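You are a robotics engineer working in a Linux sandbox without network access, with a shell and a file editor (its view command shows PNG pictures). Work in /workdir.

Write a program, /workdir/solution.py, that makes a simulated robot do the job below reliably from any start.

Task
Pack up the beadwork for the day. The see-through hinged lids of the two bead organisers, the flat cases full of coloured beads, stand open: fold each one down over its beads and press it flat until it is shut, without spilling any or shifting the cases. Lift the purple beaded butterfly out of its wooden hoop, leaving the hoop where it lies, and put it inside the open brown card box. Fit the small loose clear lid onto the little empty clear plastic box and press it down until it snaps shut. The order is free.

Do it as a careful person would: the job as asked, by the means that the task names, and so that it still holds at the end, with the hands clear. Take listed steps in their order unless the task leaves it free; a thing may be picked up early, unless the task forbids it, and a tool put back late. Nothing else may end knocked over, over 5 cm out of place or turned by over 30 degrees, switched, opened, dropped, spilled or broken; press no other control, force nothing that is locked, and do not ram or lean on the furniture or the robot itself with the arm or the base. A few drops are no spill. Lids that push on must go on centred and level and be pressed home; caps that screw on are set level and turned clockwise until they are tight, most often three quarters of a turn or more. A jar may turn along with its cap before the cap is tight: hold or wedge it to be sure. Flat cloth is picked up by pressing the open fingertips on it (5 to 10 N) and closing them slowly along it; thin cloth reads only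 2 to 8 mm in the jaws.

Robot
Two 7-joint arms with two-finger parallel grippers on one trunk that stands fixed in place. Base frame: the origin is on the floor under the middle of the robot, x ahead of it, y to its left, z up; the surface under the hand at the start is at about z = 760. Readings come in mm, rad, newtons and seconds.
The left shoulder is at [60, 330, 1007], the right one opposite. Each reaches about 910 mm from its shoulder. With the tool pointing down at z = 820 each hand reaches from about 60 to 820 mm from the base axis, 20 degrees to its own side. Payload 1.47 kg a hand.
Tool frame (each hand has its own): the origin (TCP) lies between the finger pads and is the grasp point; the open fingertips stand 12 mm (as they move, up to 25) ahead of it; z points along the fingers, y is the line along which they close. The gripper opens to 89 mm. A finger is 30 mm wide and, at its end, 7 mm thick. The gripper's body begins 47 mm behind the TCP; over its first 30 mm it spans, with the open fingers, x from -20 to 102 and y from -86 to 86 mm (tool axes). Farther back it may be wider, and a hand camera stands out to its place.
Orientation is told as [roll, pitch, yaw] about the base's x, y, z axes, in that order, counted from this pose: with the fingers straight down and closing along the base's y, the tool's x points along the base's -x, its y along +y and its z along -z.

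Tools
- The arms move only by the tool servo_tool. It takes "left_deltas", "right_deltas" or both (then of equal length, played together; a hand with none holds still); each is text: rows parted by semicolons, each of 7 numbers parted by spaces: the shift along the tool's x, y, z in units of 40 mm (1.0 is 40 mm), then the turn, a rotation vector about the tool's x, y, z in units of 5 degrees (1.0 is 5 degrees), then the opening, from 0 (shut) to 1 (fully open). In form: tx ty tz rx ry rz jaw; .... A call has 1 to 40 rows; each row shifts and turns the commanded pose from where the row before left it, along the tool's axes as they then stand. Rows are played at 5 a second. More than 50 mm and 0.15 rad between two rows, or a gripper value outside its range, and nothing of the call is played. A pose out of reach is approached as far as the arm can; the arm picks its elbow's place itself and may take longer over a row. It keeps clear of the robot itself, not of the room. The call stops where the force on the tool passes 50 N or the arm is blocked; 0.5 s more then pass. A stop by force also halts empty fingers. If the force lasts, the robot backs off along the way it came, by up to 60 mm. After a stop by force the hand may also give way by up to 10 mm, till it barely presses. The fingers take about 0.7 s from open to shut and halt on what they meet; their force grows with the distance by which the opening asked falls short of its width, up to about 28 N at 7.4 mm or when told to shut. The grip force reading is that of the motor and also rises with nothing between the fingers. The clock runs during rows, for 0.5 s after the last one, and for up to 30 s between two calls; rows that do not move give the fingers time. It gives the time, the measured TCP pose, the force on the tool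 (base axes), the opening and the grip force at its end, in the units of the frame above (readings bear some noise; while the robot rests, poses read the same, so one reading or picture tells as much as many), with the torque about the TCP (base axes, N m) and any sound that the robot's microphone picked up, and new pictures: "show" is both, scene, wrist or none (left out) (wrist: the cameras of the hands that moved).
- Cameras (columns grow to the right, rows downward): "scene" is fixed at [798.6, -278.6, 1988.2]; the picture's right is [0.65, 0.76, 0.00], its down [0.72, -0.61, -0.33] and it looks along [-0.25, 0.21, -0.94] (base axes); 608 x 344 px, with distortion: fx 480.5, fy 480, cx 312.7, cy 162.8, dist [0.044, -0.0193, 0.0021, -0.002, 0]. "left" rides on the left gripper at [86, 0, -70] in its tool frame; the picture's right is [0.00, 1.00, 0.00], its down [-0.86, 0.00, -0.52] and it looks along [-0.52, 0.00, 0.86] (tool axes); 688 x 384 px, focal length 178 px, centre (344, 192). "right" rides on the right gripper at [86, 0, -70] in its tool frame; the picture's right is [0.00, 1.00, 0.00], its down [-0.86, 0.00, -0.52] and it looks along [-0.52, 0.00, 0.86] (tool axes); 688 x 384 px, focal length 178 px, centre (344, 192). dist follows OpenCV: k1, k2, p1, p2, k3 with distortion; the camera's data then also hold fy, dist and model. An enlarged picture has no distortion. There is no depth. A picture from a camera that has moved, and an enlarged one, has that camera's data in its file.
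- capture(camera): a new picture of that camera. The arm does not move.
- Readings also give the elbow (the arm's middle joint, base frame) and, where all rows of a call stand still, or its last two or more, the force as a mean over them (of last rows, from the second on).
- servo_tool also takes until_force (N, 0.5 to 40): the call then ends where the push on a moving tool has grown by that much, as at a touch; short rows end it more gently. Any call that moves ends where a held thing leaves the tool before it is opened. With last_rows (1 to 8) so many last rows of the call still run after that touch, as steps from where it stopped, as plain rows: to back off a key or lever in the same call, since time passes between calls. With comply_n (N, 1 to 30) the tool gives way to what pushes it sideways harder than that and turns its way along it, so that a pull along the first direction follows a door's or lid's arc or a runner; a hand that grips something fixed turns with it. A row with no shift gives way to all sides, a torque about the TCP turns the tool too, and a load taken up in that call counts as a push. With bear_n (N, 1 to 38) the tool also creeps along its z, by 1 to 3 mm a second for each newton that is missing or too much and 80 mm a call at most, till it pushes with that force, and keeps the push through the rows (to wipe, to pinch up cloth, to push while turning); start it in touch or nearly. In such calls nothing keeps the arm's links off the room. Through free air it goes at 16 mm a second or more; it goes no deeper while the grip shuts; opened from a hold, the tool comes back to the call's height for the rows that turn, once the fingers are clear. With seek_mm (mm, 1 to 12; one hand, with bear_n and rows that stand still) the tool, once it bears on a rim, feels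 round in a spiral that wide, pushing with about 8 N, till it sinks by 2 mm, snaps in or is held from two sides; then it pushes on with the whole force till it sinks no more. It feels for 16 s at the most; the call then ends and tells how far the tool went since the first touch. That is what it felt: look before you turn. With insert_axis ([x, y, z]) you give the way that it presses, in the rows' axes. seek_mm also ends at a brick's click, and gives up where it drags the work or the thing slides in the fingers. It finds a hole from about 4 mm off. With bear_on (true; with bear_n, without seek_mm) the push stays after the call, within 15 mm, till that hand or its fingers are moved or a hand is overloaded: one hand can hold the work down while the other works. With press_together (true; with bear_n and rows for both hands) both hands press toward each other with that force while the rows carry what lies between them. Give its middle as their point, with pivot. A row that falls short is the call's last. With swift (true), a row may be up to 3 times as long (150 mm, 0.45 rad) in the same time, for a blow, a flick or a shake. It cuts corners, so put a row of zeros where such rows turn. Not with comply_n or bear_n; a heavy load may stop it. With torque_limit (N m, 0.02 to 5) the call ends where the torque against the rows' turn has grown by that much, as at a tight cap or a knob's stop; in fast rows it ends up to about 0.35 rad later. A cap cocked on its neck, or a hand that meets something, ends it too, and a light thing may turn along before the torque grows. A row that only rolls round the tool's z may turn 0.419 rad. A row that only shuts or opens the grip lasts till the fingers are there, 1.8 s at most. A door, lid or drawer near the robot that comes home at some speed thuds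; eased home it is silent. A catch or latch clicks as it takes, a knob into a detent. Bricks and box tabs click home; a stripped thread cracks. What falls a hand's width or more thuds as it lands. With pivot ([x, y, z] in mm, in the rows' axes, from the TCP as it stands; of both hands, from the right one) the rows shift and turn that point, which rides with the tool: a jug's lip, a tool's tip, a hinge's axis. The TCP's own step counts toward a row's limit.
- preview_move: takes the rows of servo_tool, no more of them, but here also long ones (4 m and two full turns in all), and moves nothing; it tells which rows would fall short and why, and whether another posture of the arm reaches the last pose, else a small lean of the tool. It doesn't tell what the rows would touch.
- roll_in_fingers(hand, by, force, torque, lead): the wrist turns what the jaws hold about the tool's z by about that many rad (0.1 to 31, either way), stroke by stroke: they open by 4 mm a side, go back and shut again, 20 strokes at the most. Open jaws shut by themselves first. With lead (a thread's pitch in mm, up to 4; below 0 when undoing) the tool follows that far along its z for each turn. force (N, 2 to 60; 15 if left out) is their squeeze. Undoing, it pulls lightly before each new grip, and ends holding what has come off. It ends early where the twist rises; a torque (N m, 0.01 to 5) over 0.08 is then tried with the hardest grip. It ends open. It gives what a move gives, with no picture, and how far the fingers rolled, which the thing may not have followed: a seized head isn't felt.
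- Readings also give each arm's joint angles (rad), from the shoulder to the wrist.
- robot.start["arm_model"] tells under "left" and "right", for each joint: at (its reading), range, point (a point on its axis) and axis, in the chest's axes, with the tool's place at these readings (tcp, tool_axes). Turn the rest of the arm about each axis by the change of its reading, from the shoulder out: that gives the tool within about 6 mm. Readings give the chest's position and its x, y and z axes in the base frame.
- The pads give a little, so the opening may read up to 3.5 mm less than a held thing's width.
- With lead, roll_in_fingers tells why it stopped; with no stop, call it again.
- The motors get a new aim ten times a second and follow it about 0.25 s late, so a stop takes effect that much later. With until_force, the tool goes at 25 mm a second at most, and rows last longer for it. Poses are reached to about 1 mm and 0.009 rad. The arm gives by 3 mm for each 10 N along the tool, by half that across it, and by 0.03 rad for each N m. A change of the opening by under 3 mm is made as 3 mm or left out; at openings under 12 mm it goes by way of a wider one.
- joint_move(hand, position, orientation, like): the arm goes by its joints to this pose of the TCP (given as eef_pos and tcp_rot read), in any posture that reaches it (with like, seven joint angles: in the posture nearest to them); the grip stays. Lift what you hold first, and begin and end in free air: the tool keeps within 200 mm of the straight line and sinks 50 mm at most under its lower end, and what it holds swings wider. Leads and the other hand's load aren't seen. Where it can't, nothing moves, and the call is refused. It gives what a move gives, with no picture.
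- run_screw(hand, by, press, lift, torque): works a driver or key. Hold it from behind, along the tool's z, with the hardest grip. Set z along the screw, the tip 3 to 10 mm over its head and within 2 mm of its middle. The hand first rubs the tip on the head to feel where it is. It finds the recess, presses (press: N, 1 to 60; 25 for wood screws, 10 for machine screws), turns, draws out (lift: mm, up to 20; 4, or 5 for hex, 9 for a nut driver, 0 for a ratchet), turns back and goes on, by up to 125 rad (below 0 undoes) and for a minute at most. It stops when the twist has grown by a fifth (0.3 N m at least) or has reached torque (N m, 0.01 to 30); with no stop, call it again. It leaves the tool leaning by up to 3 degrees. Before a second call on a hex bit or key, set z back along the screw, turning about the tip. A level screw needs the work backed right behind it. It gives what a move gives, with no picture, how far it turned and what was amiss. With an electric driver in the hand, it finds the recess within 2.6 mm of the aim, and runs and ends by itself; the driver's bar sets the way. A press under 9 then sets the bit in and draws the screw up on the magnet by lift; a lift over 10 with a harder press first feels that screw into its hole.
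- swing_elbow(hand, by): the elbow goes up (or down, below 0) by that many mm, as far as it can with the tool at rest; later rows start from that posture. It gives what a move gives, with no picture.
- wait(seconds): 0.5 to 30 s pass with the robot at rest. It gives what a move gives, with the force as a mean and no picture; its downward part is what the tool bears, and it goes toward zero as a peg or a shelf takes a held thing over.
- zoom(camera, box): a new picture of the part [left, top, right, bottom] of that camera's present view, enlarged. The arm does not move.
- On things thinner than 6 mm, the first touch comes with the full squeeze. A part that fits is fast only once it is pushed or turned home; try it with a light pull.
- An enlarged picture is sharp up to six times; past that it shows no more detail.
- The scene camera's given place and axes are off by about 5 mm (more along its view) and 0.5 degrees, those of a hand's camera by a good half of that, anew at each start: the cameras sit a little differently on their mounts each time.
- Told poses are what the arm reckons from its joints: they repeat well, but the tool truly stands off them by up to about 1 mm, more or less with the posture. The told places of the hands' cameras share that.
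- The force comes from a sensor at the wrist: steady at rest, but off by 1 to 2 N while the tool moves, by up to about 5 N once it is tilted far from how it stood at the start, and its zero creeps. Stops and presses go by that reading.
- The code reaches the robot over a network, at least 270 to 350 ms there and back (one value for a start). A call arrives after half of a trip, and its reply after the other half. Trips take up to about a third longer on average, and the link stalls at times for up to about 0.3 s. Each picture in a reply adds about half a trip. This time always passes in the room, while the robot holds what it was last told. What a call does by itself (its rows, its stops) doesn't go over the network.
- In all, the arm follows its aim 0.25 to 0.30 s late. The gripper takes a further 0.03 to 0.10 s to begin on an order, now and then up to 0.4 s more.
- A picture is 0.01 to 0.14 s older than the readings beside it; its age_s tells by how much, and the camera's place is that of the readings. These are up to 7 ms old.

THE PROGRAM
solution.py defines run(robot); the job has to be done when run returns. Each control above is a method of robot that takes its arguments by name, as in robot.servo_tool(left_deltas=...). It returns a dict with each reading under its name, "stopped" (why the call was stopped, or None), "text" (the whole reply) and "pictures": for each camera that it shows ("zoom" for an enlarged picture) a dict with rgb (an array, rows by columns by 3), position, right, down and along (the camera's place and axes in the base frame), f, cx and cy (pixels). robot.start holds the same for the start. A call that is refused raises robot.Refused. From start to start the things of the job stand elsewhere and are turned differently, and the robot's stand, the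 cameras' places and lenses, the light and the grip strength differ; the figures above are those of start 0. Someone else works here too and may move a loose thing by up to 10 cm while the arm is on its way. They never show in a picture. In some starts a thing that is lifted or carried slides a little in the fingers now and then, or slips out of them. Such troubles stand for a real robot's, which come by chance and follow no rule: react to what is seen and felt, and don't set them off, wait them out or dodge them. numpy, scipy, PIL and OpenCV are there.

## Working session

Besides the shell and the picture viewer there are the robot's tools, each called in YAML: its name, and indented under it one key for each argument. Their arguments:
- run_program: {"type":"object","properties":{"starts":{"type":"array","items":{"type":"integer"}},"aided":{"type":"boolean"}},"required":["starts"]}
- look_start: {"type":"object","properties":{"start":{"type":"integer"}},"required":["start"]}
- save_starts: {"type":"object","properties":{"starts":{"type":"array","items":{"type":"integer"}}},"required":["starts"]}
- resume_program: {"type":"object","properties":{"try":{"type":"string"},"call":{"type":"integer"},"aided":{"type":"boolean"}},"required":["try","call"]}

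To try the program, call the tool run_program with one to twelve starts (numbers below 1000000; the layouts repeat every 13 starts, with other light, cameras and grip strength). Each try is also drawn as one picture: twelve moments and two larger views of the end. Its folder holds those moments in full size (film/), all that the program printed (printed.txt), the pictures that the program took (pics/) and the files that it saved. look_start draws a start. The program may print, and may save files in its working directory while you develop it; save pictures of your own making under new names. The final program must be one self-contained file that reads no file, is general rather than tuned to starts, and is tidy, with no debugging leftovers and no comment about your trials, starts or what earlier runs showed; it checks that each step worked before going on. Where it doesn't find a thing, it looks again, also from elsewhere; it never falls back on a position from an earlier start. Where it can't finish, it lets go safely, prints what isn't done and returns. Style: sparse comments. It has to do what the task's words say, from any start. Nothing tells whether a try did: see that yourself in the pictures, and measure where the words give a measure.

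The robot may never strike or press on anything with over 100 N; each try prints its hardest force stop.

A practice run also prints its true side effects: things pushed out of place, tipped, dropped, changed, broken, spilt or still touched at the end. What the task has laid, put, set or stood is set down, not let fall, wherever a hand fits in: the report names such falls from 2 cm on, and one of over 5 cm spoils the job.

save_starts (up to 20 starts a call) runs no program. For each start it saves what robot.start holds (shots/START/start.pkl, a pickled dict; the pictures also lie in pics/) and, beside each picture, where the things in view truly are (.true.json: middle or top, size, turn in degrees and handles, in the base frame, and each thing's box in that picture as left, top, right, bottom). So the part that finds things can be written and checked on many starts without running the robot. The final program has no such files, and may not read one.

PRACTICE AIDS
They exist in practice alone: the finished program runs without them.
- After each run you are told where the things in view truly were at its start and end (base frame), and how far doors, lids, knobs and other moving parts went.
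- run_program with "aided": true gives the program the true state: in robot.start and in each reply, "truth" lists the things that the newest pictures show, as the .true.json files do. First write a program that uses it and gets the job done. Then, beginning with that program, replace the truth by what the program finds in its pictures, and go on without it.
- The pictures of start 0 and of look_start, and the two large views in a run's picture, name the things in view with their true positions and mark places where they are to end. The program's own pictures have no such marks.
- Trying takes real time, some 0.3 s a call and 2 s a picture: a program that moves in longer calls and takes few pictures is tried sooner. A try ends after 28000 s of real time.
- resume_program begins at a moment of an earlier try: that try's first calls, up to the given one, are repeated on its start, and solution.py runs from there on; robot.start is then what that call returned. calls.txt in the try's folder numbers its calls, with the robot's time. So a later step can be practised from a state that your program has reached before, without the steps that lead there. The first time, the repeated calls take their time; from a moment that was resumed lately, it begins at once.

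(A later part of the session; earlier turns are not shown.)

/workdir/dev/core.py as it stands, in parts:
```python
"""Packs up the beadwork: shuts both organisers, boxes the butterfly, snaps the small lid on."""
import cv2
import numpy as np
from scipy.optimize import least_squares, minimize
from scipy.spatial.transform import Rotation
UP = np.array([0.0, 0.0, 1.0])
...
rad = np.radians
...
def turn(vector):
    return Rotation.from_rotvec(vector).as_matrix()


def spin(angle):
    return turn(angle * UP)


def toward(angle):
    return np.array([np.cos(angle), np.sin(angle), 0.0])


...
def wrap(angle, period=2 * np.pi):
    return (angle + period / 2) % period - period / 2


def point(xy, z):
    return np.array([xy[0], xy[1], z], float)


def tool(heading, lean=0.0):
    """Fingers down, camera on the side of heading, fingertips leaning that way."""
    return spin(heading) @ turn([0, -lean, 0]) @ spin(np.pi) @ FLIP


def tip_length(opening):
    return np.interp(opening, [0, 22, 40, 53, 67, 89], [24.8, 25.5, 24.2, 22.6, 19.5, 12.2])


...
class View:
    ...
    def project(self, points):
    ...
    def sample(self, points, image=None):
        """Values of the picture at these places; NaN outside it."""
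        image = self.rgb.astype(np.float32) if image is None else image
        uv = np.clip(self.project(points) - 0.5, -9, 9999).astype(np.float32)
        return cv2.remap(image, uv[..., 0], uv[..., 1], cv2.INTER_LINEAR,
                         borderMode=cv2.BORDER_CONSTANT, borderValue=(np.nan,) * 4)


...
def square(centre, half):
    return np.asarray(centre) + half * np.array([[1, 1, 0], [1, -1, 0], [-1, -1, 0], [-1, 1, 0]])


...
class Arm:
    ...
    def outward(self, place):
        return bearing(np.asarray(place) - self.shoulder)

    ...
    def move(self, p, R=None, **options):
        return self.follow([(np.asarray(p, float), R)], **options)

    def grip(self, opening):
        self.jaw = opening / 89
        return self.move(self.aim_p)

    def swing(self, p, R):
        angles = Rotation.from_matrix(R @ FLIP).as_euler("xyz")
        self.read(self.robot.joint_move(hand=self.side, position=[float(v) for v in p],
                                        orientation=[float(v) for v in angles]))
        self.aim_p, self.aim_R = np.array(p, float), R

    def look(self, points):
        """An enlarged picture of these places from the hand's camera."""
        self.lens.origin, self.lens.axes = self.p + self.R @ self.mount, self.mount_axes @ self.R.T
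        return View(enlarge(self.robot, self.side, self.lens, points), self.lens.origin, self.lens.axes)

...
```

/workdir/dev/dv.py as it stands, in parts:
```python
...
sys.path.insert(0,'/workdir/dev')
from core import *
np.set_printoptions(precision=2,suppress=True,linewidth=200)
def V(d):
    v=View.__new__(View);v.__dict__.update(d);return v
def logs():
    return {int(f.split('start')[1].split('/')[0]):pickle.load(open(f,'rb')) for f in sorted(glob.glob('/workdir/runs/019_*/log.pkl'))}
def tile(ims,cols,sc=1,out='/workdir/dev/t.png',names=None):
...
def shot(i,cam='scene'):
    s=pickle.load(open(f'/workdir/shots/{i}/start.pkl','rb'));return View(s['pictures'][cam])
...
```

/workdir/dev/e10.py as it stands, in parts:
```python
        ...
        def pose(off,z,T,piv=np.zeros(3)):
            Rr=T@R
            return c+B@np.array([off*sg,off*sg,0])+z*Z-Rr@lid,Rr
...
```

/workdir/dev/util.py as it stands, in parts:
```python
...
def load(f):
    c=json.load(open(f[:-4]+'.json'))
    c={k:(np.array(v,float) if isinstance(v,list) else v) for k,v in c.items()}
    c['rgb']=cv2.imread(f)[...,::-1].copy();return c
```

View /workdir/dev/t.png

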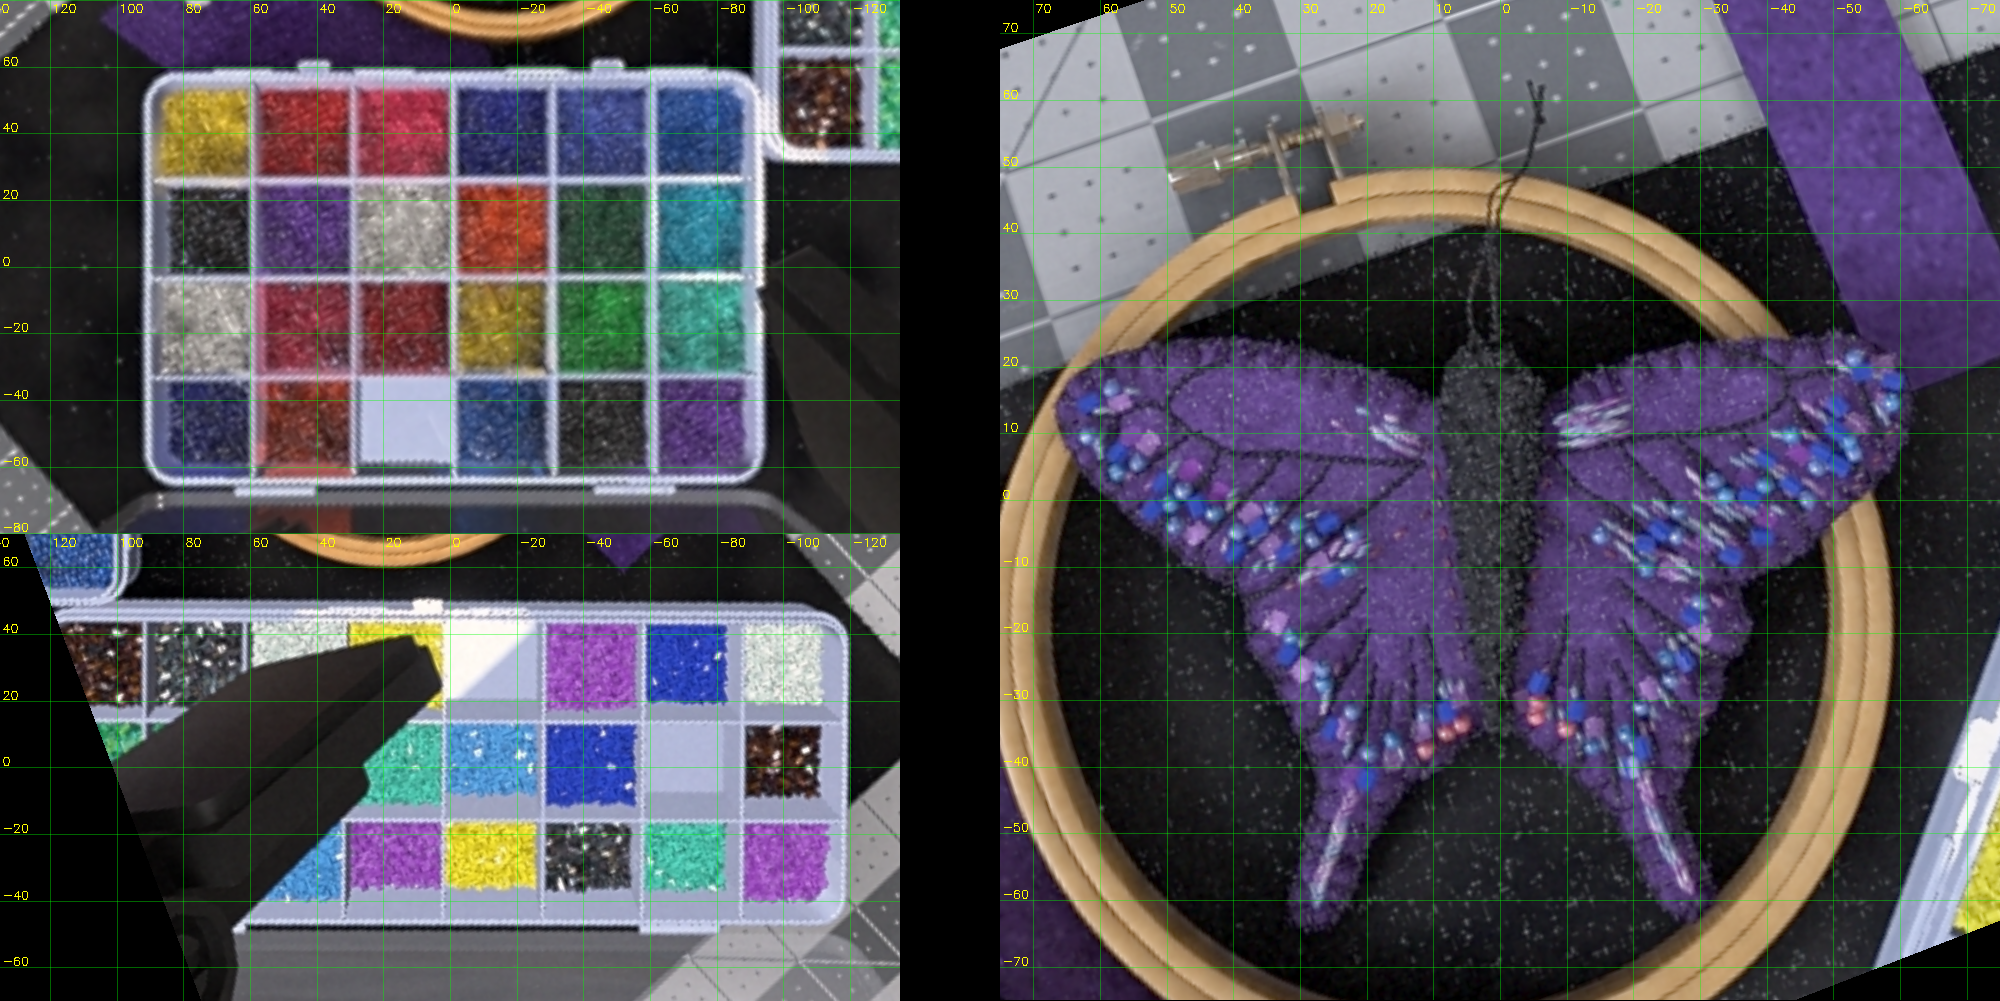

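```bash
cd /workdir; cat > dev/see.py <<'E'


# ---------------------------------------------------------------- shapes of the things

def blur(image, sigma):
    return cv2.GaussianBlur(image, (0, 0), sigma)


def blueness(rgb):
    return np.log((rgb[..., 2] + 12) / (rgb[..., 0] + 12))


def purpleness(rgb):
    return np.clip((np.log((rgb[..., 2] + 14) / (rgb[..., 1] + 14)) - 0.15) / 0.3, 0, 1)


def darkness(rgb):
    return -np.log(rgb.mean(-1) + 12)


def rounded(length, width, radius):
    corners = []
    for k, (su, sv) in enumerate([(1, 1), (-1, 1), (-1, -1), (1, -1)]):
        middle = np.array([su * (length / 2 - radius), sv * (width / 2 - radius)])
        corners += [middle + radius * toward(a)[:2] for a in np.linspace(k, k + 1, 7) * np.pi / 2]
    return np.array(corners + corners[:1])


def along(lines, spacing):
    """Points on these polylines, and the normals there (outward on anticlockwise ones)."""
    points, normals = [], []
    for line in lines:
        for a, b in zip(line[:-1], line[1:]):
            a, d = np.asarray(a, float), np.subtract(b, a)
            n = max(1, round(np.hypot(*d) / spacing))
            points += [a + d * (i + 0.5) / n for i in range(n)]
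            normals += [np.array([d[1], -d[0]]) / np.hypot(*d)] * n
    return np.array(points), np.array(normals)


def band(outlines, near, far, spacing):
    """Points that lie between near and far outside the outlines (below 0: inside)."""
    span = np.abs(np.vstack(outlines)).max() + max(far, 0) + spacing
    ticks = np.arange(-span, span, spacing)
    ticks -= ticks.mean()
    contours = [np.array(o, np.float32) for o in outlines]
    return np.array([(u, v) for u in ticks for v in ticks
                     if near <= -max(cv2.pointPolygonTest(c, (u, v), True) for c in contours) <= far])


class Shape:
    """A thing as seen from above: its edges, and a colour that sets it off."""

    def __init__(self, name, height, period, lines, colour=None, more=None, less=None, weight=0.0):
        self.name, self.height, self.period = name, height, period
        self.edge, normals = along(lines, 1.5)
        self.slant = np.arctan2(normals[:, 1], normals[:, 0])
        self.colour, self.more, self.less, self.weight = colour, more, less, weight
        self.radius = np.linalg.norm(self.edge if colour is None else np.vstack([self.edge, less]), axis=1).max()

    def terms(self, angle):
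        """For each layer of a plan: the points to read and their weights."""
        R, n = spin(angle)[:2, :2].T, len(self.edge)
        terms = [(self.edge @ R, np.cos(2 * (self.slant + angle)) / n),
                 (self.edge @ R, np.sin(2 * (self.slant + angle)) / n)]
        if self.colour:
            weights = np.r_[np.full(len(self.more), 1 / len(self.more)), np.full(len(self.less), -1 / len(self.less))]
            terms.append((np.vstack([self.more, self.less]) @ R, self.weight * weights))
        return terms


def organiser(name, columns, rows):
    u, v = columns * 15, rows * 15
    lines = [rounded(2 * u + 3, 2 * v + 3, 9)]
    lines += [[(x, -v), (x, v)] for x in range(30 - u, u, 30)] + [[(-u, y), (u, y)] for y in range(30 - v, v, 30)]
    rim = [rounded(2 * u + 4, 2 * v + 4, 9)]
    shape = Shape(name, 23, np.pi, lines, darkness, band(rim, 4, 10, 3), band(rim, -6, 0, 3), 0.15)
    shape.length, shape.width = 2 * u + 4, 2 * v + 4
    return shape


def clear_thing(name, height, length, width):
    outline = [rounded(length, width, 8)]
    return Shape(name, height, np.pi, outline, blueness, band(outline, -99, -2, 2), band(outline, 3, 12, 2), 1.0)


WING = np.array([(13, 8), (19, 14), (22.5, 25), (24, 38), (23.5, 52), (20, 62), (13, 64), (5, 59), (-2, 52),
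                 (-9, 42), (-13, 36.5), (-20, 38), (-30, 33), (-40, 27.5), (-52, 29), (-62, 30.5), (-64, 27),
                 (-61, 23), (-50, 19), (-42, 14), (-37, 7), (-33, 3.5), (-20, 4.5), (-5, 6), (5, 7), (13, 8)])
WINGS = [WING, WING[::-1] * [1, -1]]
FEELER = np.array([62.0, -5.0])
CARD_RIM = [rounded(148, 128, 1)]

ORGANISERS = [organiser("long organiser", 8, 3), organiser("wide organiser", 6, 4)]
BUTTERFLY = Shape("butterfly", 16, 2 * np.pi, WINGS, purpleness, band(WINGS, -99, -1, 2), band(WINGS, 1, 12, 2), 1.0)
CARD_BOX = Shape("card box", 35, np.pi, CARD_RIM, darkness, band(CARD_RIM, -12, -2, 3), band(CARD_RIM, -99, -30, 3), 0.5)
SMALL_BOX = clear_thing("small box", 17.5, 50, 40)
SMALL_LID = clear_thing("small lid", 3, 53, 43)


# ---------------------------------------------------------------- finding them

class Sighting:
    def __init__(self, place, angle, score):
        self.place, self.angle, self.score = place, angle, score


def plan(view, shape, centre, z, half, grain):
    """The view redrawn from above at height z, as layers: edge direction (two) and colour."""
    ticks = np.arange(-round(half / grain), round(half / grain) + 1) * grain
    x, y = np.meshgrid(centre[0] + ticks, centre[1] + ticks)
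    depth = np.linalg.norm(point(centre, z) - view.origin)
    smooth = blur(view.rgb.astype(np.float32), max(0.3, 0.4 * grain * view.focal[0] / depth))
    rgb = view.sample(np.dstack([x, y, np.full_like(x, z)]), smooth)
    seen = cv2.erode(np.isfinite(rgb[..., 0]).astype(np.uint8), np.ones((3, 3)))
    if seen.sum() < 50:
        return None
    rgb = np.where(np.isfinite(rgb), rgb, np.nanmedian(rgb, (0, 1))).astype(np.float32)
    level = np.log(rgb + 25)
    gx, gy = (cv2.Scharr(level, -1, *d, scale=1 / 32) * seen[..., None] for d in ((1, 0), (0, 1)))
    xx, yy, xy = (blur((a * b).mean(2), 0.8) for a, b in ((gx, gx), (gy, gy), (gx, gy)))
    strength = xx + yy + 0.025 ** 2
    layers = [(xx - yy) / strength, 2 * xy / strength]
    if shape.colour:
        layers.append(shape.colour(rgb).astype(np.float32))
    return layers


def match(view, shape, centre, z, span, grain, count=1):
    """The best fits of the shape within span of centre."""
    pad, reach = int(shape.radius / grain) + 2, int(span / grain)
    layers = plan(view, shape, centre, z, (pad + reach) * grain, grain)
    if layers is None:
        return []
    angles = np.linspace(0, shape.period, int(shape.period * shape.radius / max(1.5 * grain, 3)), endpoint=False)
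    scores = []
    for angle in angles:
        total = 0
        for layer, (points, weights) in zip(layers, shape.terms(angle)):
            kernel = np.zeros((2 * pad + 1,) * 2, np.float32)
            cells = np.round(points / grain).astype(int) + pad
            np.add.at(kernel, (cells[:, 1], cells[:, 0]), weights)
            total = total + cv2.matchTemplate(layer, kernel, cv2.TM_CCORR)
        scores.append(total)
    best, turned = np.max(scores, 0), np.argmax(scores, 0)

    def misfit(pose):
        total = 0.0
        for layer, (points, weights) in zip(layers, shape.terms(pose[2] / shape.radius)):
            cells = (points + pose[:2]) / grain + pad + reach
            total -= map_coordinates(layer, cells.T[::-1], order=1, mode="nearest") @ weights
        return total

    found = []
    for _ in range(count):
        row, column = np.unravel_index(best.argmax(), best.shape)
        guess = np.array([(column - reach) * grain, (row - reach) * grain, angles[turned[row, column]] * shape.radius])
        fit = minimize(misfit, guess, method="Nelder-Mead", options={
            "initial_simplex": guess + grain * np.vstack([np.zeros(3), np.eye(3)]), "xatol": 0.03, "fatol": 1e-4})
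        found.append(Sighting(point(centre[:2] + fit.x[:2], z), fit.x[2] / shape.radius, -fit.fun))
        cv2.circle(best, (int(column), int(row)), int(0.8 * shape.radius / grain), -9, -1)
    return sorted(found, key=lambda s: -s.score)
E
sed -i 's/^from scipy.optimize/from scipy.ndimage import map_coordinates\nfrom scipy.optimize/' dev/core.py
cat > dev/mk.sh <<'E'
cd /workdir; cat dev/core.py dev/see.py $(ls dev/fine.py dev/job.py 2>/dev/null) > dev/prog.py
E
sh dev/mk.sh; sed -i 's/^from core import \*/from prog import */' dev/dv.py
cat >> dev/dv.py <<'E'
LAY={0:(50,-50,306,87,149,312,259,69),1:(0,-50,335,-69,-35,302,291,-11),2:(0,0,336,-181,-19,377,292,-80),3:(50,-100,288,-244,39,408,25,169),4:(0,-50,329,-144,-176,272,135,109),5:(0,-50,378,173,138,288,-65,66),6:(0,-50,343,26,66,344,301,30),7:(0,0,345,-226,-172,315,328,-166),8:(0,0,246,-23,45,363,282,-126),9:(0,-50,234,-58,59,306,295,177),10:(0,-100,212,-161,104,322,100,-176),11:(50,-100,447,-126,90,309,129,-158),12:(0,-50,377,-219,34,285,175,-151)}
def true(s):
    dx,dy,a,b,c,d,e,f=LAY[s%13]
    return {'long organiser':(698+dx,-22+dy,137),'wide organiser':(677+dx,192+dy,47),'butterfly':(785.5+dx,67+dy,-20),'card box':(d,e,f),'small box':(a,b,c),'small lid':(430+dx,-110+dy,-90)}
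SHAPES=ORGANISERS+[BUTTERFLY,CARD_BOX,SMALL_BOX,SMALL_LID]
def report(v,s,sh,centre,span,grain,count=3):
    f=match(v,sh,np.array(centre,float),760+sh.height,span,grain,count);t=true(s)[sh.name]
    hit=[k for k,x in enumerate(f) if np.hypot(*(x.place[:2]-t[:2]))<22]
    oth=[x for k,x in enumerate(f) if k not in hit]
    o='%.2f'%oth[0].score if oth else '-'
    if oth and (not hit or hit[0]>0): o+='@%d,%d'%tuple(oth[0].place[:2])
    if not hit: return 'MISS/'+o
    x=f[hit[0]];return '%.2f/%s e%.0f,%.0f,%.0f'%(x.score,o,*(x.place[:2]-t[:2]),np.degrees(wrap(x.angle-rad(t[2]),sh.period)))
E
cat > dev/t1.py <<'E'
from dv import *
import time
G=logs()
for s,v in [(s,V(G[s]['scene'])) for s in G]+[(s,shot(s)) for s in range(20)]:
    t=time.time()
    print(s,' | '.join(report(v,s,sh,(580,30),460,3 if sh.radius>50 else 2) for sh in SHAPES),'%.0fs'%(time.time()-t))
E
cd dev; python t1.py
```

```text
Traceback (most recent call last):
  File "/workdir/dev/t1.py", line 6, in <module>
    print(s,' | '.join(report(v,s,sh,(580,30),460,3 if sh.radius>50 else 2) for sh in SHAPES),'%.0fs'%(time.time()-t))
            ~~~~~~~~~~^^^^^^^^^^^^^^^^^^^^^^^^^^^^^^^^^^^^^^^^^^^^^^^^^^^^^^^^^^^^^^^^^^^^^^^
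  File "/workdir/dev/t1.py", line 6, in <genexpr>
    print(s,' | '.join(report(v,s,sh,(580,30),460,3 if sh.radius>50 else 2) for sh in SHAPES),'%.0fs'%(time.time()-t))
                       ~~~~~~^^^^^^^^^^^^^^^^^^^^^^^^^^^^^^^^^^^^^^^^^^^^^^
  File "/workdir/dev/dv.py", line 41, in report
    f=match(v,sh,np.array(centre,float),760+sh.height,span,grain,count);t=true(s)[sh.name]
  File "/workdir/dev/prog.py", line 326, in match
    np.add.at(kernel, (cells[:, 1], cells[:, 0]), weights)
    ~~~~~~~~~^^^^^^^^^^^^^^^^^^^^^^^^^^^^^^^^^^^^^^^^^^^^^
IndexError: index 89 is out of bounds for axis 1 with size 89
```

```bash
cd /workdir; sed -i 's/np.vstack(\[self.edge, less\])/np.vstack([self.edge, more, less])/' dev/see.py; sh dev/mk.sh; cd dev; python t1.py
```

```text
0 0.79/0.56 e-7,10,-0 | 0.80/0.54 e-5,12,1 | 1.41/0.79 e-7,14,2 | 1.03/0.78 e-10,13,0 | 1.29/1.11 e-9,13,0 | MISS/1.32@290,104 2s
1 0.83/0.59 e-1,-16,-0 | 0.84/0.68 e1,-15,0 | 1.34/0.70 e-0,-13,1 | 1.04/0.79 e0,-16,-0 | 1.12/1.13@697,73 e-0,-14,0 | MISS/1.20@331,-87 2s
3 0.79/0.59 e-9,-8,-0 | 0.80/0.53 e-7,-9,0 | 1.34/0.77 e-8,-6,2 | 0.87/0.83 e-6,-8,-1 | 1.28/1.13 e-7,-7,0 | 1.06/1.31@278,-254 e-7,-8,2 2s
4 0.78/0.56 e-6,-5,0 | 0.82/0.62 e-5,-7,0 | 1.34/0.78 e-8,-3,1 | 0.91/0.79 e0,-7,1 | 1.13/1.10 e-4,-4,1 | MISS/1.19@319,-151 2s
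7 0.82/0.59 e6,1,-1 | 0.81/0.64 e9,2,0 | 1.33/0.80 e7,3,-0 | 0.95/0.81 e10,4,-0 | 1.22/1.17 e9,8,88 | 1.07/1.27@351,-227 e6,2,-1 2s
0 0.79/0.56 e-7,10,-0 | 0.80/0.55 e-5,12,1 | 1.41/0.80 e-7,14,2 | 0.96/0.80 e-10,12,1 | 1.30/1.12 e-9,13,0 | 1.11/1.33@290,104 e-8,12,-0 2s
1 0.83/0.59 e-1,-16,-0 | 0.84/0.69 e1,-15,0 | 1.34/0.71 e-0,-13,1 | 1.01/0.80 e0,-17,0 | 1.22/1.15 e-0,-14,0 | 1.17/1.29@331,-87 e-1,-16,1 2s
2 0.83/0.57 e0,1,-1 | 0.83/0.58 e3,1,0 | 1.44/0.77 e1,4,2 | 0.77/0.79@689,-8 e6,1,2 | 1.37/1.20 e2,6,-0 | 1.20/1.41@333,-175 e1,5,-0 2s
3 0.79/0.60 e-9,-8,-0 | 0.81/0.52 e-7,-9,0 | 1.34/0.76 e-8,-6,2 | 0.90/0.84 e-6,-8,-1 | 1.40/1.13 e-7,-6,1 | 1.13/1.43@279,-253 e-7,-8,2 2s
4 0.78/0.57 e-6,-5,-0 | 0.83/0.63 e-5,-7,0 | 1.34/0.76 e-8,-3,1 | 0.91/0.79 e-0,-7,1 | 1.21/1.22@430,-161 e-3,-4,1 | 1.24/1.27@320,-151 e-4,-5,0 2s
5 0.74/0.56 e5,-8,-0 | 0.78/0.50 e7,-8,0 | 1.31/0.78 e6,-5,2 | 0.77/0.83@690,-65 e5,-9,0 | 1.36/1.13 e7,-9,1 | 1.17/1.33@385,166 e6,-8,1 2s
6 0.84/0.59 e3,-6,-0 | 0.78/0.70 e4,-4,1 | 1.42/0.76 e4,-2,1 | 1.06/0.79 e-0,-5,0 | 1.30/1.18 e1,-5,0 | 1.18/1.36@340,17 e1,-8,-0 2s
7 0.82/0.59 e6,1,-1 | 0.81/0.64 e9,1,0 | 1.34/0.79 e7,3,-0 | 0.87/0.81 e11,3,0 | 1.26/1.26@437,-100 e9,8,88 | 1.30/1.31@351,-227 e6,2,-1 2s
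8 0.82/0.58 e-3,9,-0 | 0.84/0.61 e-1,8,0 | 1.36/0.72 e-3,11,-0 | 1.01/0.80 e-1,9,-0 | MISS/1.11@692,145 | 1.13/1.14@691,143 e-3,11,2 2s
9 0.82/0.60 e-19,6,0 | 0.84/0.67 e-18,6,1 | 1.37/0.74 e-20,9,0 | MISS/0.79@662,-57 | 1.20/1.19 e-19,3,2 | 1.23/1.26@209,-58 e-20,4,1 2s
10 0.82/0.58 e-7,2,-0 | 0.83/0.57 e-4,2,0 | 1.45/0.74 e-6,5,2 | 0.91/0.83 e-5,3,-0 | 1.14/1.25@424,-206 e-8,4,0 | 1.27/1.15 e-7,3,0 2s
11 0.80/0.61 e-2,8,-1 | 0.86/0.57 e1,6,-0 | 1.29/0.71 e-2,8,-1 | 0.90/0.79 e5,7,-1 | 1.17/1.13 e5,13,0 | 1.14/1.24@444,-120 e-0,10,0 2s
12 0.80/0.57 e6,-6,-1 | 0.76/0.64 e8,-2,0 | 1.36/0.81 e8,-2,0 | MISS/0.81@686,-69 | 1.23/1.14 e-0,-7,1 | 1.17/1.31@375,-232 e2,-7,-1 2s
13 0.77/0.59 e8,4,0 | 0.84/0.64 e7,4,1 | 1.39/0.79 e6,8,1 | 0.95/0.81 e9,-3,0 | 1.29/1.19 e11,0,1 | 1.20/1.33@309,87 e11,3,0 2s
14 0.83/0.60 e0,-10,-0 | 0.83/0.67 e0,-8,1 | 1.38/0.79 e0,-6,1 | MISS/0.82@685,-68 | 1.30/1.12 e-0,-10,0 | MISS/1.36@331,-83 2s
15 0.77/0.55 e-3,-8,-0 | 0.79/0.60 e0,-10,0 | 1.32/0.78 e-4,-6,1 | 0.97/0.79 e6,-12,0 | 1.23/1.13 e5,-4,-89 | 1.14/1.24@334,-188 e-1,-6,0 2s
16 0.71/0.57 e0,0,-0 | 0.78/0.48 e1,0,1 | 1.35/0.74 e1,4,2 | 0.84/0.81 e4,-1,-0 | 1.42/1.18 e4,1,-0 | 1.21/1.45@291,-247 e4,0,0 2s
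17 0.83/0.58 e8,-8,-0 | 0.85/0.57 e10,-10,0 | 1.38/0.73 e9,-5,2 | MISS/0.83@695,-66 | 1.12/1.13@706,80 e15,-6,-1 | MISS/1.14@709,81 2s
18 0.83/0.60 e4,-9,-1 | 0.84/0.58 e7,-8,0 | 1.40/0.82 e5,-7,0 | MISS/0.84@685,-69 | 1.43/1.18 e8,-6,0 | MISS/1.43@383,167 2s
19 0.76/0.56 e1,-1,-0 | 0.78/0.52 e4,-0,1 | 1.32/0.74 e2,3,2 | 0.94/0.78 e4,-2,-0 | 1.28/1.07 e3,-0,-1 | 1.08/1.29@342,30 e2,2,-0 2s
```

```bash
cd /workdir; cat > dev/fine.py <<'E'


# ---------------------------------------------------------------- fitting outlines closely

def fit_edges(views, layer, model, guess, spread, searches, contrast):
    """Moves a model's edges onto the steps where the layer falls off outward.

    model(x, view) gives points, outward normals and tangents. Returns x and the share of points that fit.
    """
    x, guess = np.array(guess, float), np.array(guess, float)
    images = [layer(blur(v.rgb.astype(np.float32), 0.7)).astype(np.float32) for v in views]
    for search in searches:
        offsets, width = np.arange(-search - 1, search + 1.01, 0.1), 2 + search
        goals = []
        for view, image in zip(views, images):
            points, normals, tangents = model(x, view)
            profile = view.sample(points[:, None] + offsets[:, None] * normals[:, None], image)
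            fall = np.nan_to_num(-gaussian_filter1d(profile, width, axis=1, order=1))[:, 10:-10] * width * 2.5
            best = fall.argmax(1)
            good = (fall.max(1) > contrast) & (best > 0) & (best < fall.shape[1] - 1)
            pixels = view.project(points + offsets[10 + best, None] * normals)
            run = view.project(points + tangents) - view.project(points)
            across = run[:, ::-1] * [1, -1] / np.linalg.norm(run, axis=1, keepdims=True)
            scale = np.linalg.norm(points - view.origin, axis=1) / view.focal[0]
            goals.append((view, pixels, across * scale[:, None], good))

        def gaps(x):
            return np.concatenate([((v.project(model(x, v)[0]) - pixels) * across).sum(1)[good]
                                   for v, pixels, across, good in goals])

        def residuals(x):
            g = gaps(x) / (0.2 * search)
            return np.r_[np.sign(g) * np.sqrt(np.log1p(g * g)) * 0.5, (x - guess) / spread]

        x = least_squares(residuals, x, x_scale=spread).x
    return x, (np.abs(gaps(x)) < 0.5 * searches[-1]).sum() / sum(len(g[3]) for g in goals)


class Pose:
    def __init__(self, p, R):
        self.p, self.R = p, R

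    def at(self, points):
        return self.p + np.asarray(points, float) @ self.R.T

    def moved(self, x):
        """Shifted by x[:3] mm and turned by x[3:] degrees, along its own axes."""
        return Pose(self.at(x[:3]), self.R @ turn(rad(x[3:])))


def fit_slab(views, layer, outlines, thickness, pose, spread, searches, contrast, keep=None):
    """The pose of a flat thing's top face, from its silhouette."""
    points, normals = (np.c_[a, np.zeros(len(a))] for a in along(outlines, 1.2))
    if keep:
        points, normals = points[keep(points)], normals[keep(points)]
    low = {v: ((v.origin - pose.at(points)) * (normals @ pose.R.T)).sum(1) > 0 for v in views}

    def model(x, view):
        new = pose.moved(x)
        return (new.at(points - thickness * np.outer(low[view], UP)), normals @ new.R.T,
                np.cross(UP, normals) @ new.R.T)

    x, share = fit_edges(views, layer, model, np.zeros(6), np.array(spread, float), searches, contrast)
    return pose.moved(x), share


def finger_edges(opening):
    tip, half = tip_length(opening), opening / 2
    edges = []
    for s in (1, -1):
        edges += [((15, s * (half + t), tip), (0, 0, 1), (0, 1, 0)) for t in np.linspace(3, 6, 10)]
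        edges += [((15, s * (half + 7), tip - t), (0, s, 0), (0, 0, 1)) for t in np.linspace(2, 14, 14)]
        edges += [((t, s * half, tip), (0, -s, 0), (1, 0, 0)) for t in np.linspace(-10, 10, 14)]
    return [np.array(a, float) for a in zip(*edges)]


def fit_fingers(view, hand, opening):
    """Where the fingers truly are, as the view shows them."""
    points, normals, tangents = finger_edges(opening)
    pivot = (view.origin - hand.p) @ hand.R
    camera = Pose(view.origin, hand.R)

    def model(x, _):
        new = camera.moved(x)
        return new.at(points - pivot), normals @ new.R.T, tangents @ new.R.T

    x, share = fit_edges([view], darkness, model, np.zeros(6), np.array([3, 3, 3, 0.3, 0.3, 0.3]),
                         (7, 4, 2, 0.8, 0.5), 0.2)
    seen = camera.moved(x)
    return Pose(seen.at(-pivot), seen.R), share
E
sed -i 's/^from scipy.ndimage import map_coordinates/from scipy.ndimage import gaussian_filter1d, map_coordinates/' dev/core.py; sh dev/mk.sh
cat >> dev/dv.py <<'E'
def draw(v,P,sc=2,im=None,col=(255,0,0)):
    im=cv2.resize(v.rgb,None,fx=sc,fy=sc,interpolation=cv2.INTER_CUBIC) if im is None else im
    for u in v.project(P): cv2.circle(im,(int(round((u[0]*sc-.5)*16)),int(round((u[1]*sc-.5)*16))),14,col,-1,cv2.LINE_AA,4)
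    return im
def rel(a,b): return np.r_[a.R.T@(b.p-a.p),np.degrees(Rotation.from_matrix(a.R.T@b.R).as_rotvec())]
E
cat > dev/t2.py <<'E'
from dv import *
G=logs();ims=[]
for s in G:
  for k in ['fl','fr']:
    d=G[s][k];v=V(d);h=Pose(d['p'],d['R'])
    f,sh=fit_fingers(v,h,d['w']);print(s,k,d['w'],rel(h,f),'%.2f'%sh)
    if k=='fr' and s in(0,4) or (s,k) in [(3,'fl'),(7,'fl')]:
        im=draw(v,f.at(finger_edges(d['w'])[0]),3)
        ims.append(np.hstack([im[150:950,:560],im[150:950,-560:]]))
tile(ims,2,0.8)
E
cd dev; python t2.py
```

```text
0 fl 54.8 [ 4.89 -1.32 -8.2   0.01 -0.05  0.07] 0.45
0 fr 54.8 [ 1.92 -3.8  -6.56  0.03 -0.01  0.11] 0.66
1 fl 54.7 [ 4.03 -1.17 -4.59 -0.06  0.01  0.11] 0.49
1 fr 54.7 [-0.6   3.36  1.05  0.02  0.07 -0.19] 0.97
3 fl 54.7 [ 4.89  1.4  -4.7  -0.    0.06 -0.19] 0.82
3 fr 54.7 [ 0.32 -0.44  1.23  0.09  0.08 -0.07] 1.00
4 fl 54.7 [ 1.68 -1.91 -4.93 -0.02 -0.02 -0.13] 0.45
4 fr 54.7 [ 0.41 -3.86 -3.37  0.24 -0.01 -0.05] 0.82
7 fl 55.0 [ 3.08  0.98 -2.21  0.04  0.01 -0.09] 0.39
7 fr 55.0 [ 0.35  0.16 -1.25 -0.04  0.03  0.2 ] 0.82
```

View /workdir/dev/t.png

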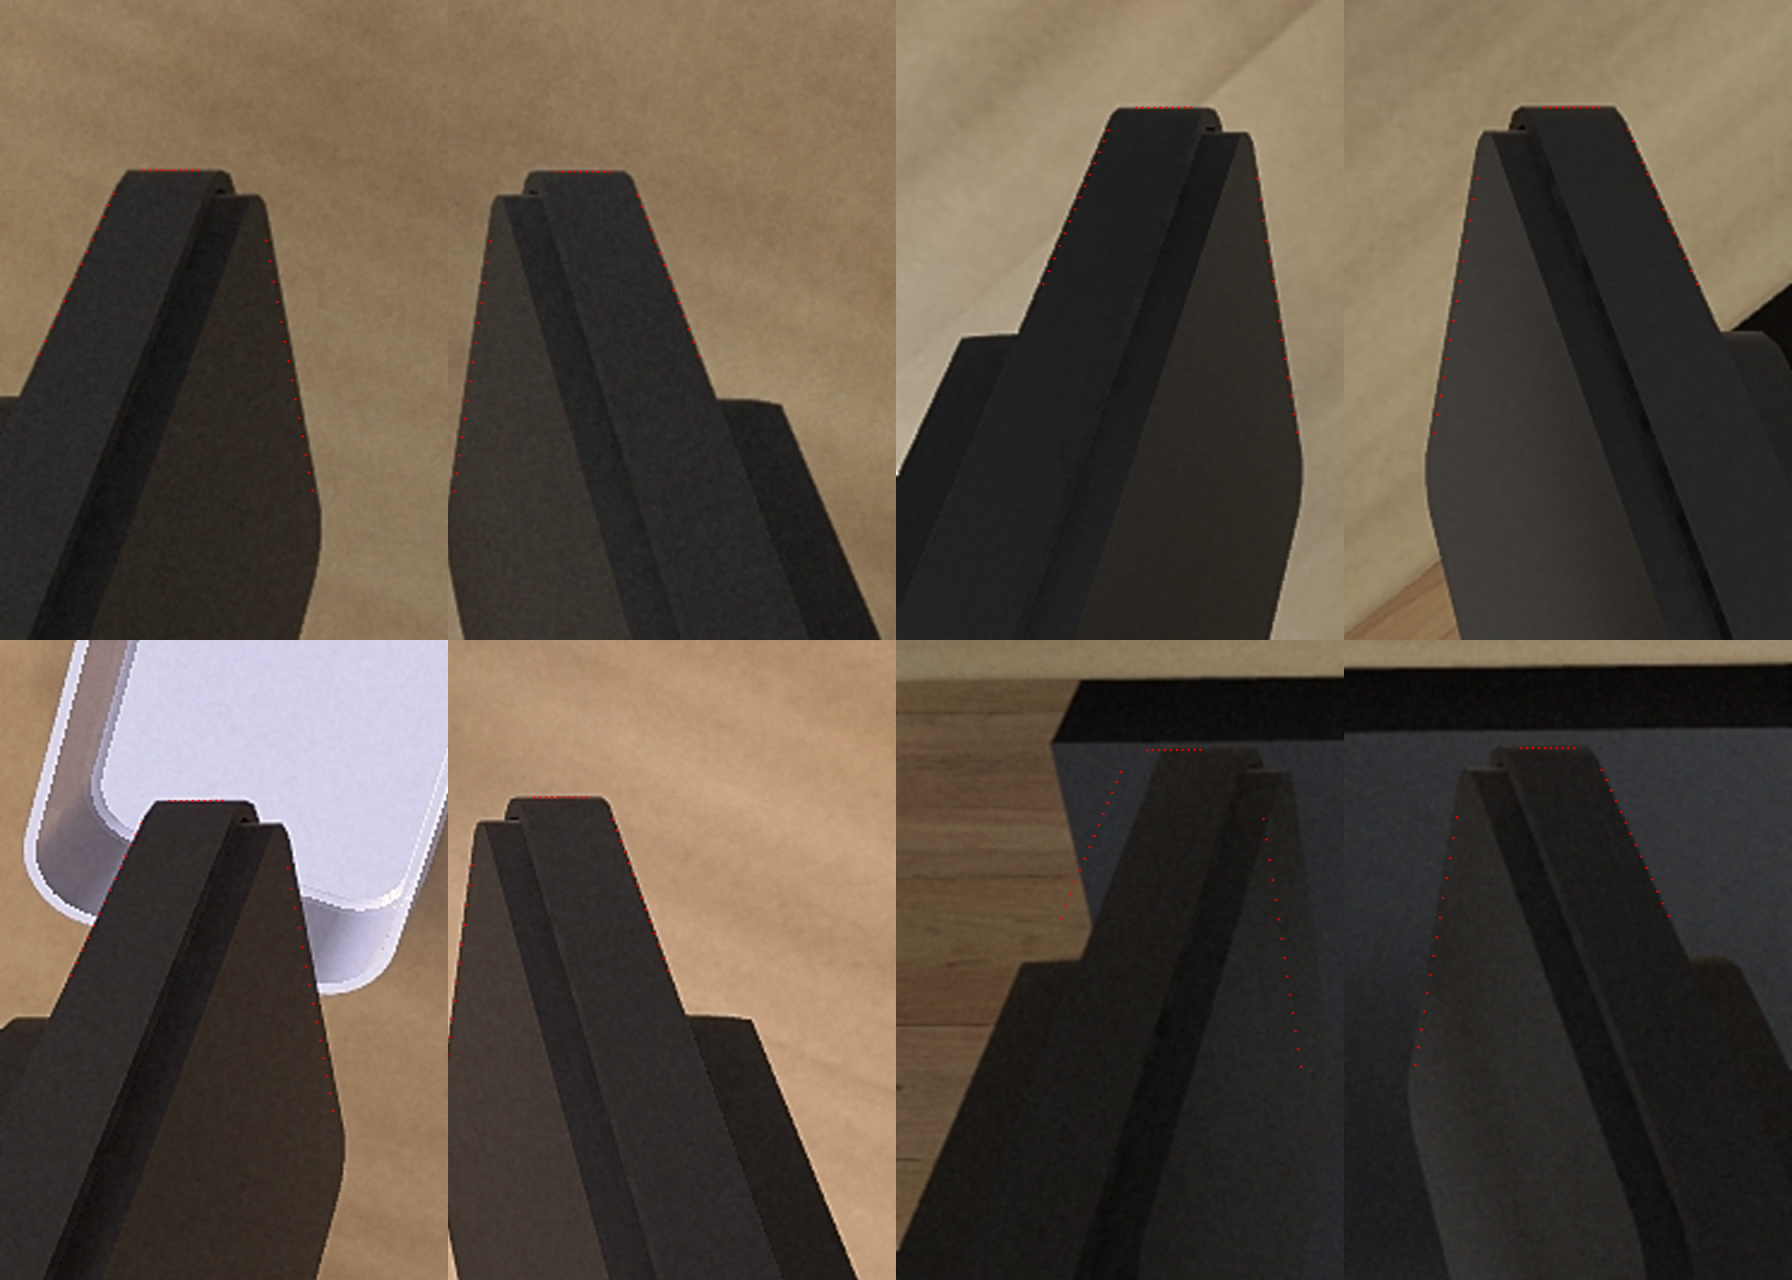

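```bash
cd /workdir; cat > dev/s2.py <<'E'
import pickle
def run(robot):
    T={t['name']:t for t in robot.start['truth']}
    L,A=Arm(robot,'left'),Arm(robot,'right');log={}
    for a in (L,A):
        p=np.array([260,580*a.sign,1120.]);a.jaw=0.62;a.move(point(a.p,max(a.p[2],1120)));a.swing(p,tool(a.outward(p)))
    H=np.array(T['cut bead organiser lid']['pivot'])-[663,-59,781]
    P=H+[510,-170,763];views=[]
    def fingers(a):
        t=tip_length(a.width);pts=a.p+np.array([[15,a.width/2+16,t+8],[15,-a.width/2-16,t+8],[-15,0,t-10]])@a.R.T
        v=a.look(pts);return dict(v.__dict__,p=a.p,R=a.R,w=a.width)
    A.move(P+[0,0,200],tool(0))
    for h,z,lean in [(0,90,0),(-100,90,0),(-100,150,0),(-50,100,20),(0,160,0),(0,100,25),(80,90,0),(80,120,20),(160,90,0),(160,150,0)]:
        R=tool(rad(h),rad(lean));p=P+z*UP-toward(rad(h))*(25+lean*1.5)
        A.move(p,R);v=A.look(square(P,45));views.append(dict(v.__dict__,p=A.p,R=A.R,w=A.width))
    A.move(P+[0,0,100],tool(rad(80)));A.move(P+[-20,0,100],tool(0))
    fs=[]
    for w in [55,25,0,43,80]:
        A.grip(w);A.move(A.aim_p);fs.append(fingers(A))
    pickle.dump(dict(views=views,fs=fs,P=P,mount=A.mount,axes=A.mount_axes),open('log.pkl','wb'))
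E
cat dev/core.py dev/s2.py > solution.py
```

```text
(no output)
```

run_program:
  starts: [1,7]
  aided: true

```text
start 1: the program ran to its end; ended at 63 s after 42 calls; force stops 0; side effects: none; picture: runs/020_start1/film.png
truly, at the start (base frame, mm): cut bead organiser lid middle [659.0, -113.0, 831.0], turned to 91.0 degrees (shut 0.0, open 180.0); seed bead organiser lid middle [626.0, 189.0, 846.0], turned to 91.0 degrees (shut 0.0, open 180.0); beaded felt butterfly middle [778.0, 15.0, 777.0], turned -90.0 degrees; brown gift box top [302.0, 291.0, 761.0], turned -11.0 degrees; small findings box middle [335.0, -69.0, 769.0], turned -35.0 degrees; brown gift box middle [302.0, 291.0, 777.0], turned -11.0 degrees; small findings box lid middle [430.0, -160.0, 763.0], turned -90.0 degrees; tailor's chalk middle [562.0, -293.0, 763.0], turned -55.0 degrees
truly, at the end (base frame, mm): cut bead organiser lid middle [659.0, -113.0, 831.0], turned to 91.0 degrees (shut 0.0, open 180.0); seed bead organiser lid middle [626.0, 189.0, 846.0], turned to 91.0 degrees (shut 0.0, open 180.0); beaded felt butterfly middle [778.0, 15.0, 777.0], turned -90.0 degrees; brown gift box top [302.0, 291.0, 761.0], turned -11.0 degrees; small findings box middle [335.0, -69.0, 769.0], turned -35.0 degrees; small findings box lid middle [430.0, -160.0, 763.0], turned -90.0 degrees; tailor's chalk middle [562.0, -293.0, 763.0], turned -55.0 degrees; cut bead organiser middle [698.0, -72.0, 775.0], turned 137.0 degrees; wool pressing mat middle [710.0, -450.0, 766.0], turned -90.0 degrees; linen square middle [715.0, -454.0, 773.0], its own corners [[609.0, -353.0, 773.0], [611.0, -548.0, 773.0], [808.0, -547.0, 776.0], [806.0, -353.0, 773.0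]], 100% lying open; black felt sheet middle [674.0, 52.0, 764.0], turned -90.0 degrees; grid mat middle [708.0, 50.0, 761.0], turned -90.0 degrees; embroidery hoop inner ring middle [771.0, 32.0, 769.0], turned -93.0 degrees; embroidery hoop outer ring middle [778.0, 32.0, 769.0], turned -93.0 degrees; lilac floss skein middle [306.0, 774.0, 768.0], turned -101.0 degrees; seed bead organiser middle [679.0, 140.0, 775.0], turned 47.0 degrees
truly, parts that move: cut bead organiser lid turns from 0 (shut) to 180 (open) degrees: 91 at the start, 91 to 91 on the way, 91 at the end; seed bead organiser lid turns from 0 (shut) to 180 (open) degrees: 91 at the start, 91 to 91 on the way, 91 at the end; ink pad lid turns from 0 (shut) to 180 (open) degrees: 180 at the start, 180 to 180 on the way, 180 at the end; bead spinner power button slides from 0 (shut) to 2 (open) mm: -0 at the start, -0 to -0 on the way, -0 at the end

start 7: the program ran to its end; ended at 60 s after 42 calls; force stops 0; side effects: none; picture: runs/020_start7/film.png
truly, at the start (base frame, mm): cut bead organiser lid middle [659.0, -63.0, 831.0], turned to 91.0 degrees (shut 0.0, open 180.0); seed bead organiser lid middle [626.0, 239.0, 846.0], turned to 91.0 degrees (shut 0.0, open 180.0); beaded felt butterfly middle [778.0, 65.0, 777.0], turned -90.0 degrees; brown gift box top [315.0, 328.0, 761.0], turned -166.0 degrees; small findings box middle [345.0, -226.0, 769.0], turned -172.0 degrees; small findings box lid middle [430.0, -110.0, 763.0], turned -90.0 degrees; brown gift box middle [315.0, 328.0, 777.0], turned -166.0 degrees; tailor's chalk middle [562.0, -243.0, 763.0], turned -55.0 degrees; cut bead organiser middle [698.0, -22.0, 775.0], turned 137.0 degrees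; seed bead organiser middle [679.0, 190.0, 775.0], turned 47.0 degrees; black felt sheet middle [674.0, 102.0, 764.0], turned -90.0 degrees; coral floss skein middle [495.0, 562.0, 767.0], turned -92.0 degrees
truly, at the end (base frame, mm): cut bead organiser lid middle [659.0, -63.0, 831.0], turned to 91.0 degrees (shut 0.0, open 180.0); seed bead organiser lid middle [626.0, 239.0, 846.0], turned to 91.0 degrees (shut 0.0, open 180.0); beaded felt butterfly middle [778.0, 65.0, 777.0], turned -90.0 degrees; brown gift box top [315.0, 328.0, 761.0], turned -166.0 degrees; small findings box middle [345.0, -226.0, 769.0], turned -172.0 degrees; small findings box lid middle [430.0, -110.0, 763.0], turned -90.0 degrees; tailor's chalk middle [562.0, -243.0, 763.0], turned -55.0 degrees; cut bead organiser middle [698.0, -22.0, 775.0], turned 137.0 degrees; wool pressing mat middle [710.0, -400.0, 766.0], turned -90.0 degrees; linen square middle [715.0, -404.0, 773.0], its own corners [[609.0, -303.0, 773.0], [611.0, -498.0, 773.0], [808.0, -497.0, 776.0], [806.0, -303.0, 773.0]], 100% lying open; black felt sheet middle [674.0, 102.0, 764.0], turned -90.0 degrees; grid mat middle [708.0, 100.0, 761.0], turned -90.0 degrees; embroidery hoop inner ring middle [771.0, 82.0, 769.0], turned -93.0 degrees; embroidery hoop outer ring middle [778.0, 82.0, 769.0], turned -93.0 degrees; seed bead organiser middle [679.0, 190.0, 775.0], turned 47.0 degrees; purple felt strip middle [862.0, -6.0, 764.0], its own corners [[777.0, 5.0, 765.0], [777.0, -21.0, 765.0], [947.0, -18.0, 764.0], [947.0, 8.0, 764.0]], 100% lying open
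truly, parts that move: cut bead organiser lid turns from 0 (shut) to 180 (open) degrees: 91 at the start, 91 to 91 on the way, 91 at the end; seed bead organiser lid turns from 0 (shut) to 180 (open) degrees: 91 at the start, 91 to 91 on the way, 91 at the end; bead spinner power button slides from 0 (shut) to 2 (open) mm: -0 at the start, -0 to -0 on the way, -0 at the end
```

```bash
cd /workdir; cat > dev/t3.py <<'E'
from dv import *
ims=[]
for s in [1,7]:
    g=pickle.load(open(f'../runs/020_start{s}/log.pkl','rb'));P=g['P'];res=0.2
    def mk(d,x):
        v=V(dict(d));v.origin=d['p']+d['R']@(g['mount']+x[:3]);v.axes=g['axes']@(d['R']@turn(rad(x[3:6]))).T;return v
    t=np.arange(-30,30,res);X,Y=np.meshgrid(P[0]+t,P[1]+t)
    def ortho(v,z): return np.nan_to_num(v.sample(np.dstack([X,Y,0*X+z]))).mean(2).astype(np.float32)
    x=np.zeros(7);x[:3]=[0.6,-3.4,-1] if s==1 else [0,0,1]
    for it in range(3):
        vs=[mk(d,x) for d in g['views']];O=[ortho(v,763+x[6]) for v in vs];M=[]
        hp=lambda a:blur(a,1.5)-blur(a,14)
        for k in range(1,len(O)):
            for i in range(40,230,45):
                for j in range(40,230,45):
                    a=hp(O[0])[i:i+60,j:j+60]
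                    if a.std()<4: continue
                    r=cv2.matchTemplate(hp(O[k])[i-30:i+90,j-30:j+90],a,cv2.TM_CCOEFF_NORMED);_,m,_,l=cv2.minMaxLoc(r)
                    if m>.85:
                        p0=np.array([X[i+30,j+30],Y[i+30,j+30],763+x[6]]);M.append((k,vs[0].project(p0),vs[k].project(p0+[(l[0]-30)*res,(l[1]-30)*res,0])))
        def hit(v,u,z):
            d=np.r_[(u-v.centre)/v.focal,1]@v.axes;return (v.origin+d*(z-v.origin[2])/d[2])[:2]
        def r(x):
            vs=[mk(d,x) for d in g['views']]
            return np.r_[np.concatenate([hit(vs[0],a,763+x[6])-hit(vs[k],b,763+x[6]) for k,a,b in M]),x[3:6]*2,x[6]*2]
        f=least_squares(r,x,loss='soft_l1',f_scale=.4);x=f.x
    print(s,'handeye',x,'n',len(M),'rms',np.sqrt(np.mean(f.fun**2)).round(2),'told mount',g['mount'])
    for d in g['fs']:
        h=Pose(d['p'],d['R']);v=mk(d,x);f,sh=fit_fingers(v,h,d['w']);print('  ',d['w'],rel(h,f),sh)
        if s==1 and d['w']<60: ims.append(draw(v,h.at(finger_edges(d['w'])[0]),1))
tile(ims,2,1)
E
cd dev; python t3.py
```

```text
1 handeye [ 0.32 -1.09 -1.61 -0.03 -0.07  1.49  0.98] n 225 rms 0.73 told mount [ 86.4    0.67 -69.4 ]
   54.7 [-0.36 -0.04 -0.04 -0.01 -0.01  0.26] 0.8026315789473685
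   24.8 [-0.28  0.11 -0.7   0.12  0.    0.77] 0.881578947368421
   0.0 [ 1.43  1.5  -3.38 -0.15 -0.02 -0.08] 0.47368421052631576
   42.8 [-0.59  0.09  0.34  0.12 -0.    0.23] 0.8289473684210527
   79.7 [-0.58 -0.29  0.83 -0.3   0.09  0.23] 0.7368421052631579
7 handeye [ 0.16  0.72 -1.72  0.33  0.25  0.29 -0.07] n 225 rms 0.52 told mount [ 85.9    0.46 -69.1 ]
   55.0 [ 0.83 -0.05 -2.58 -0.15  0.03  0.13] 0.868421052631579
   25.0 [ 0.74 -0.02 -2.57 -0.02 -0.    0.15] 1.0
   0.0 [ 1.22  1.07 -3.51 -0.14 -0.03 -0.16] 0.5394736842105263
   43.3 [ 0.84 -0.05 -2.51 -0.12  0.03  0.12] 0.9605263157894737
   80.0 [ 0.48 -0.05 -1.71 -0.09  0.01  0.17] 0.631578947368421
```

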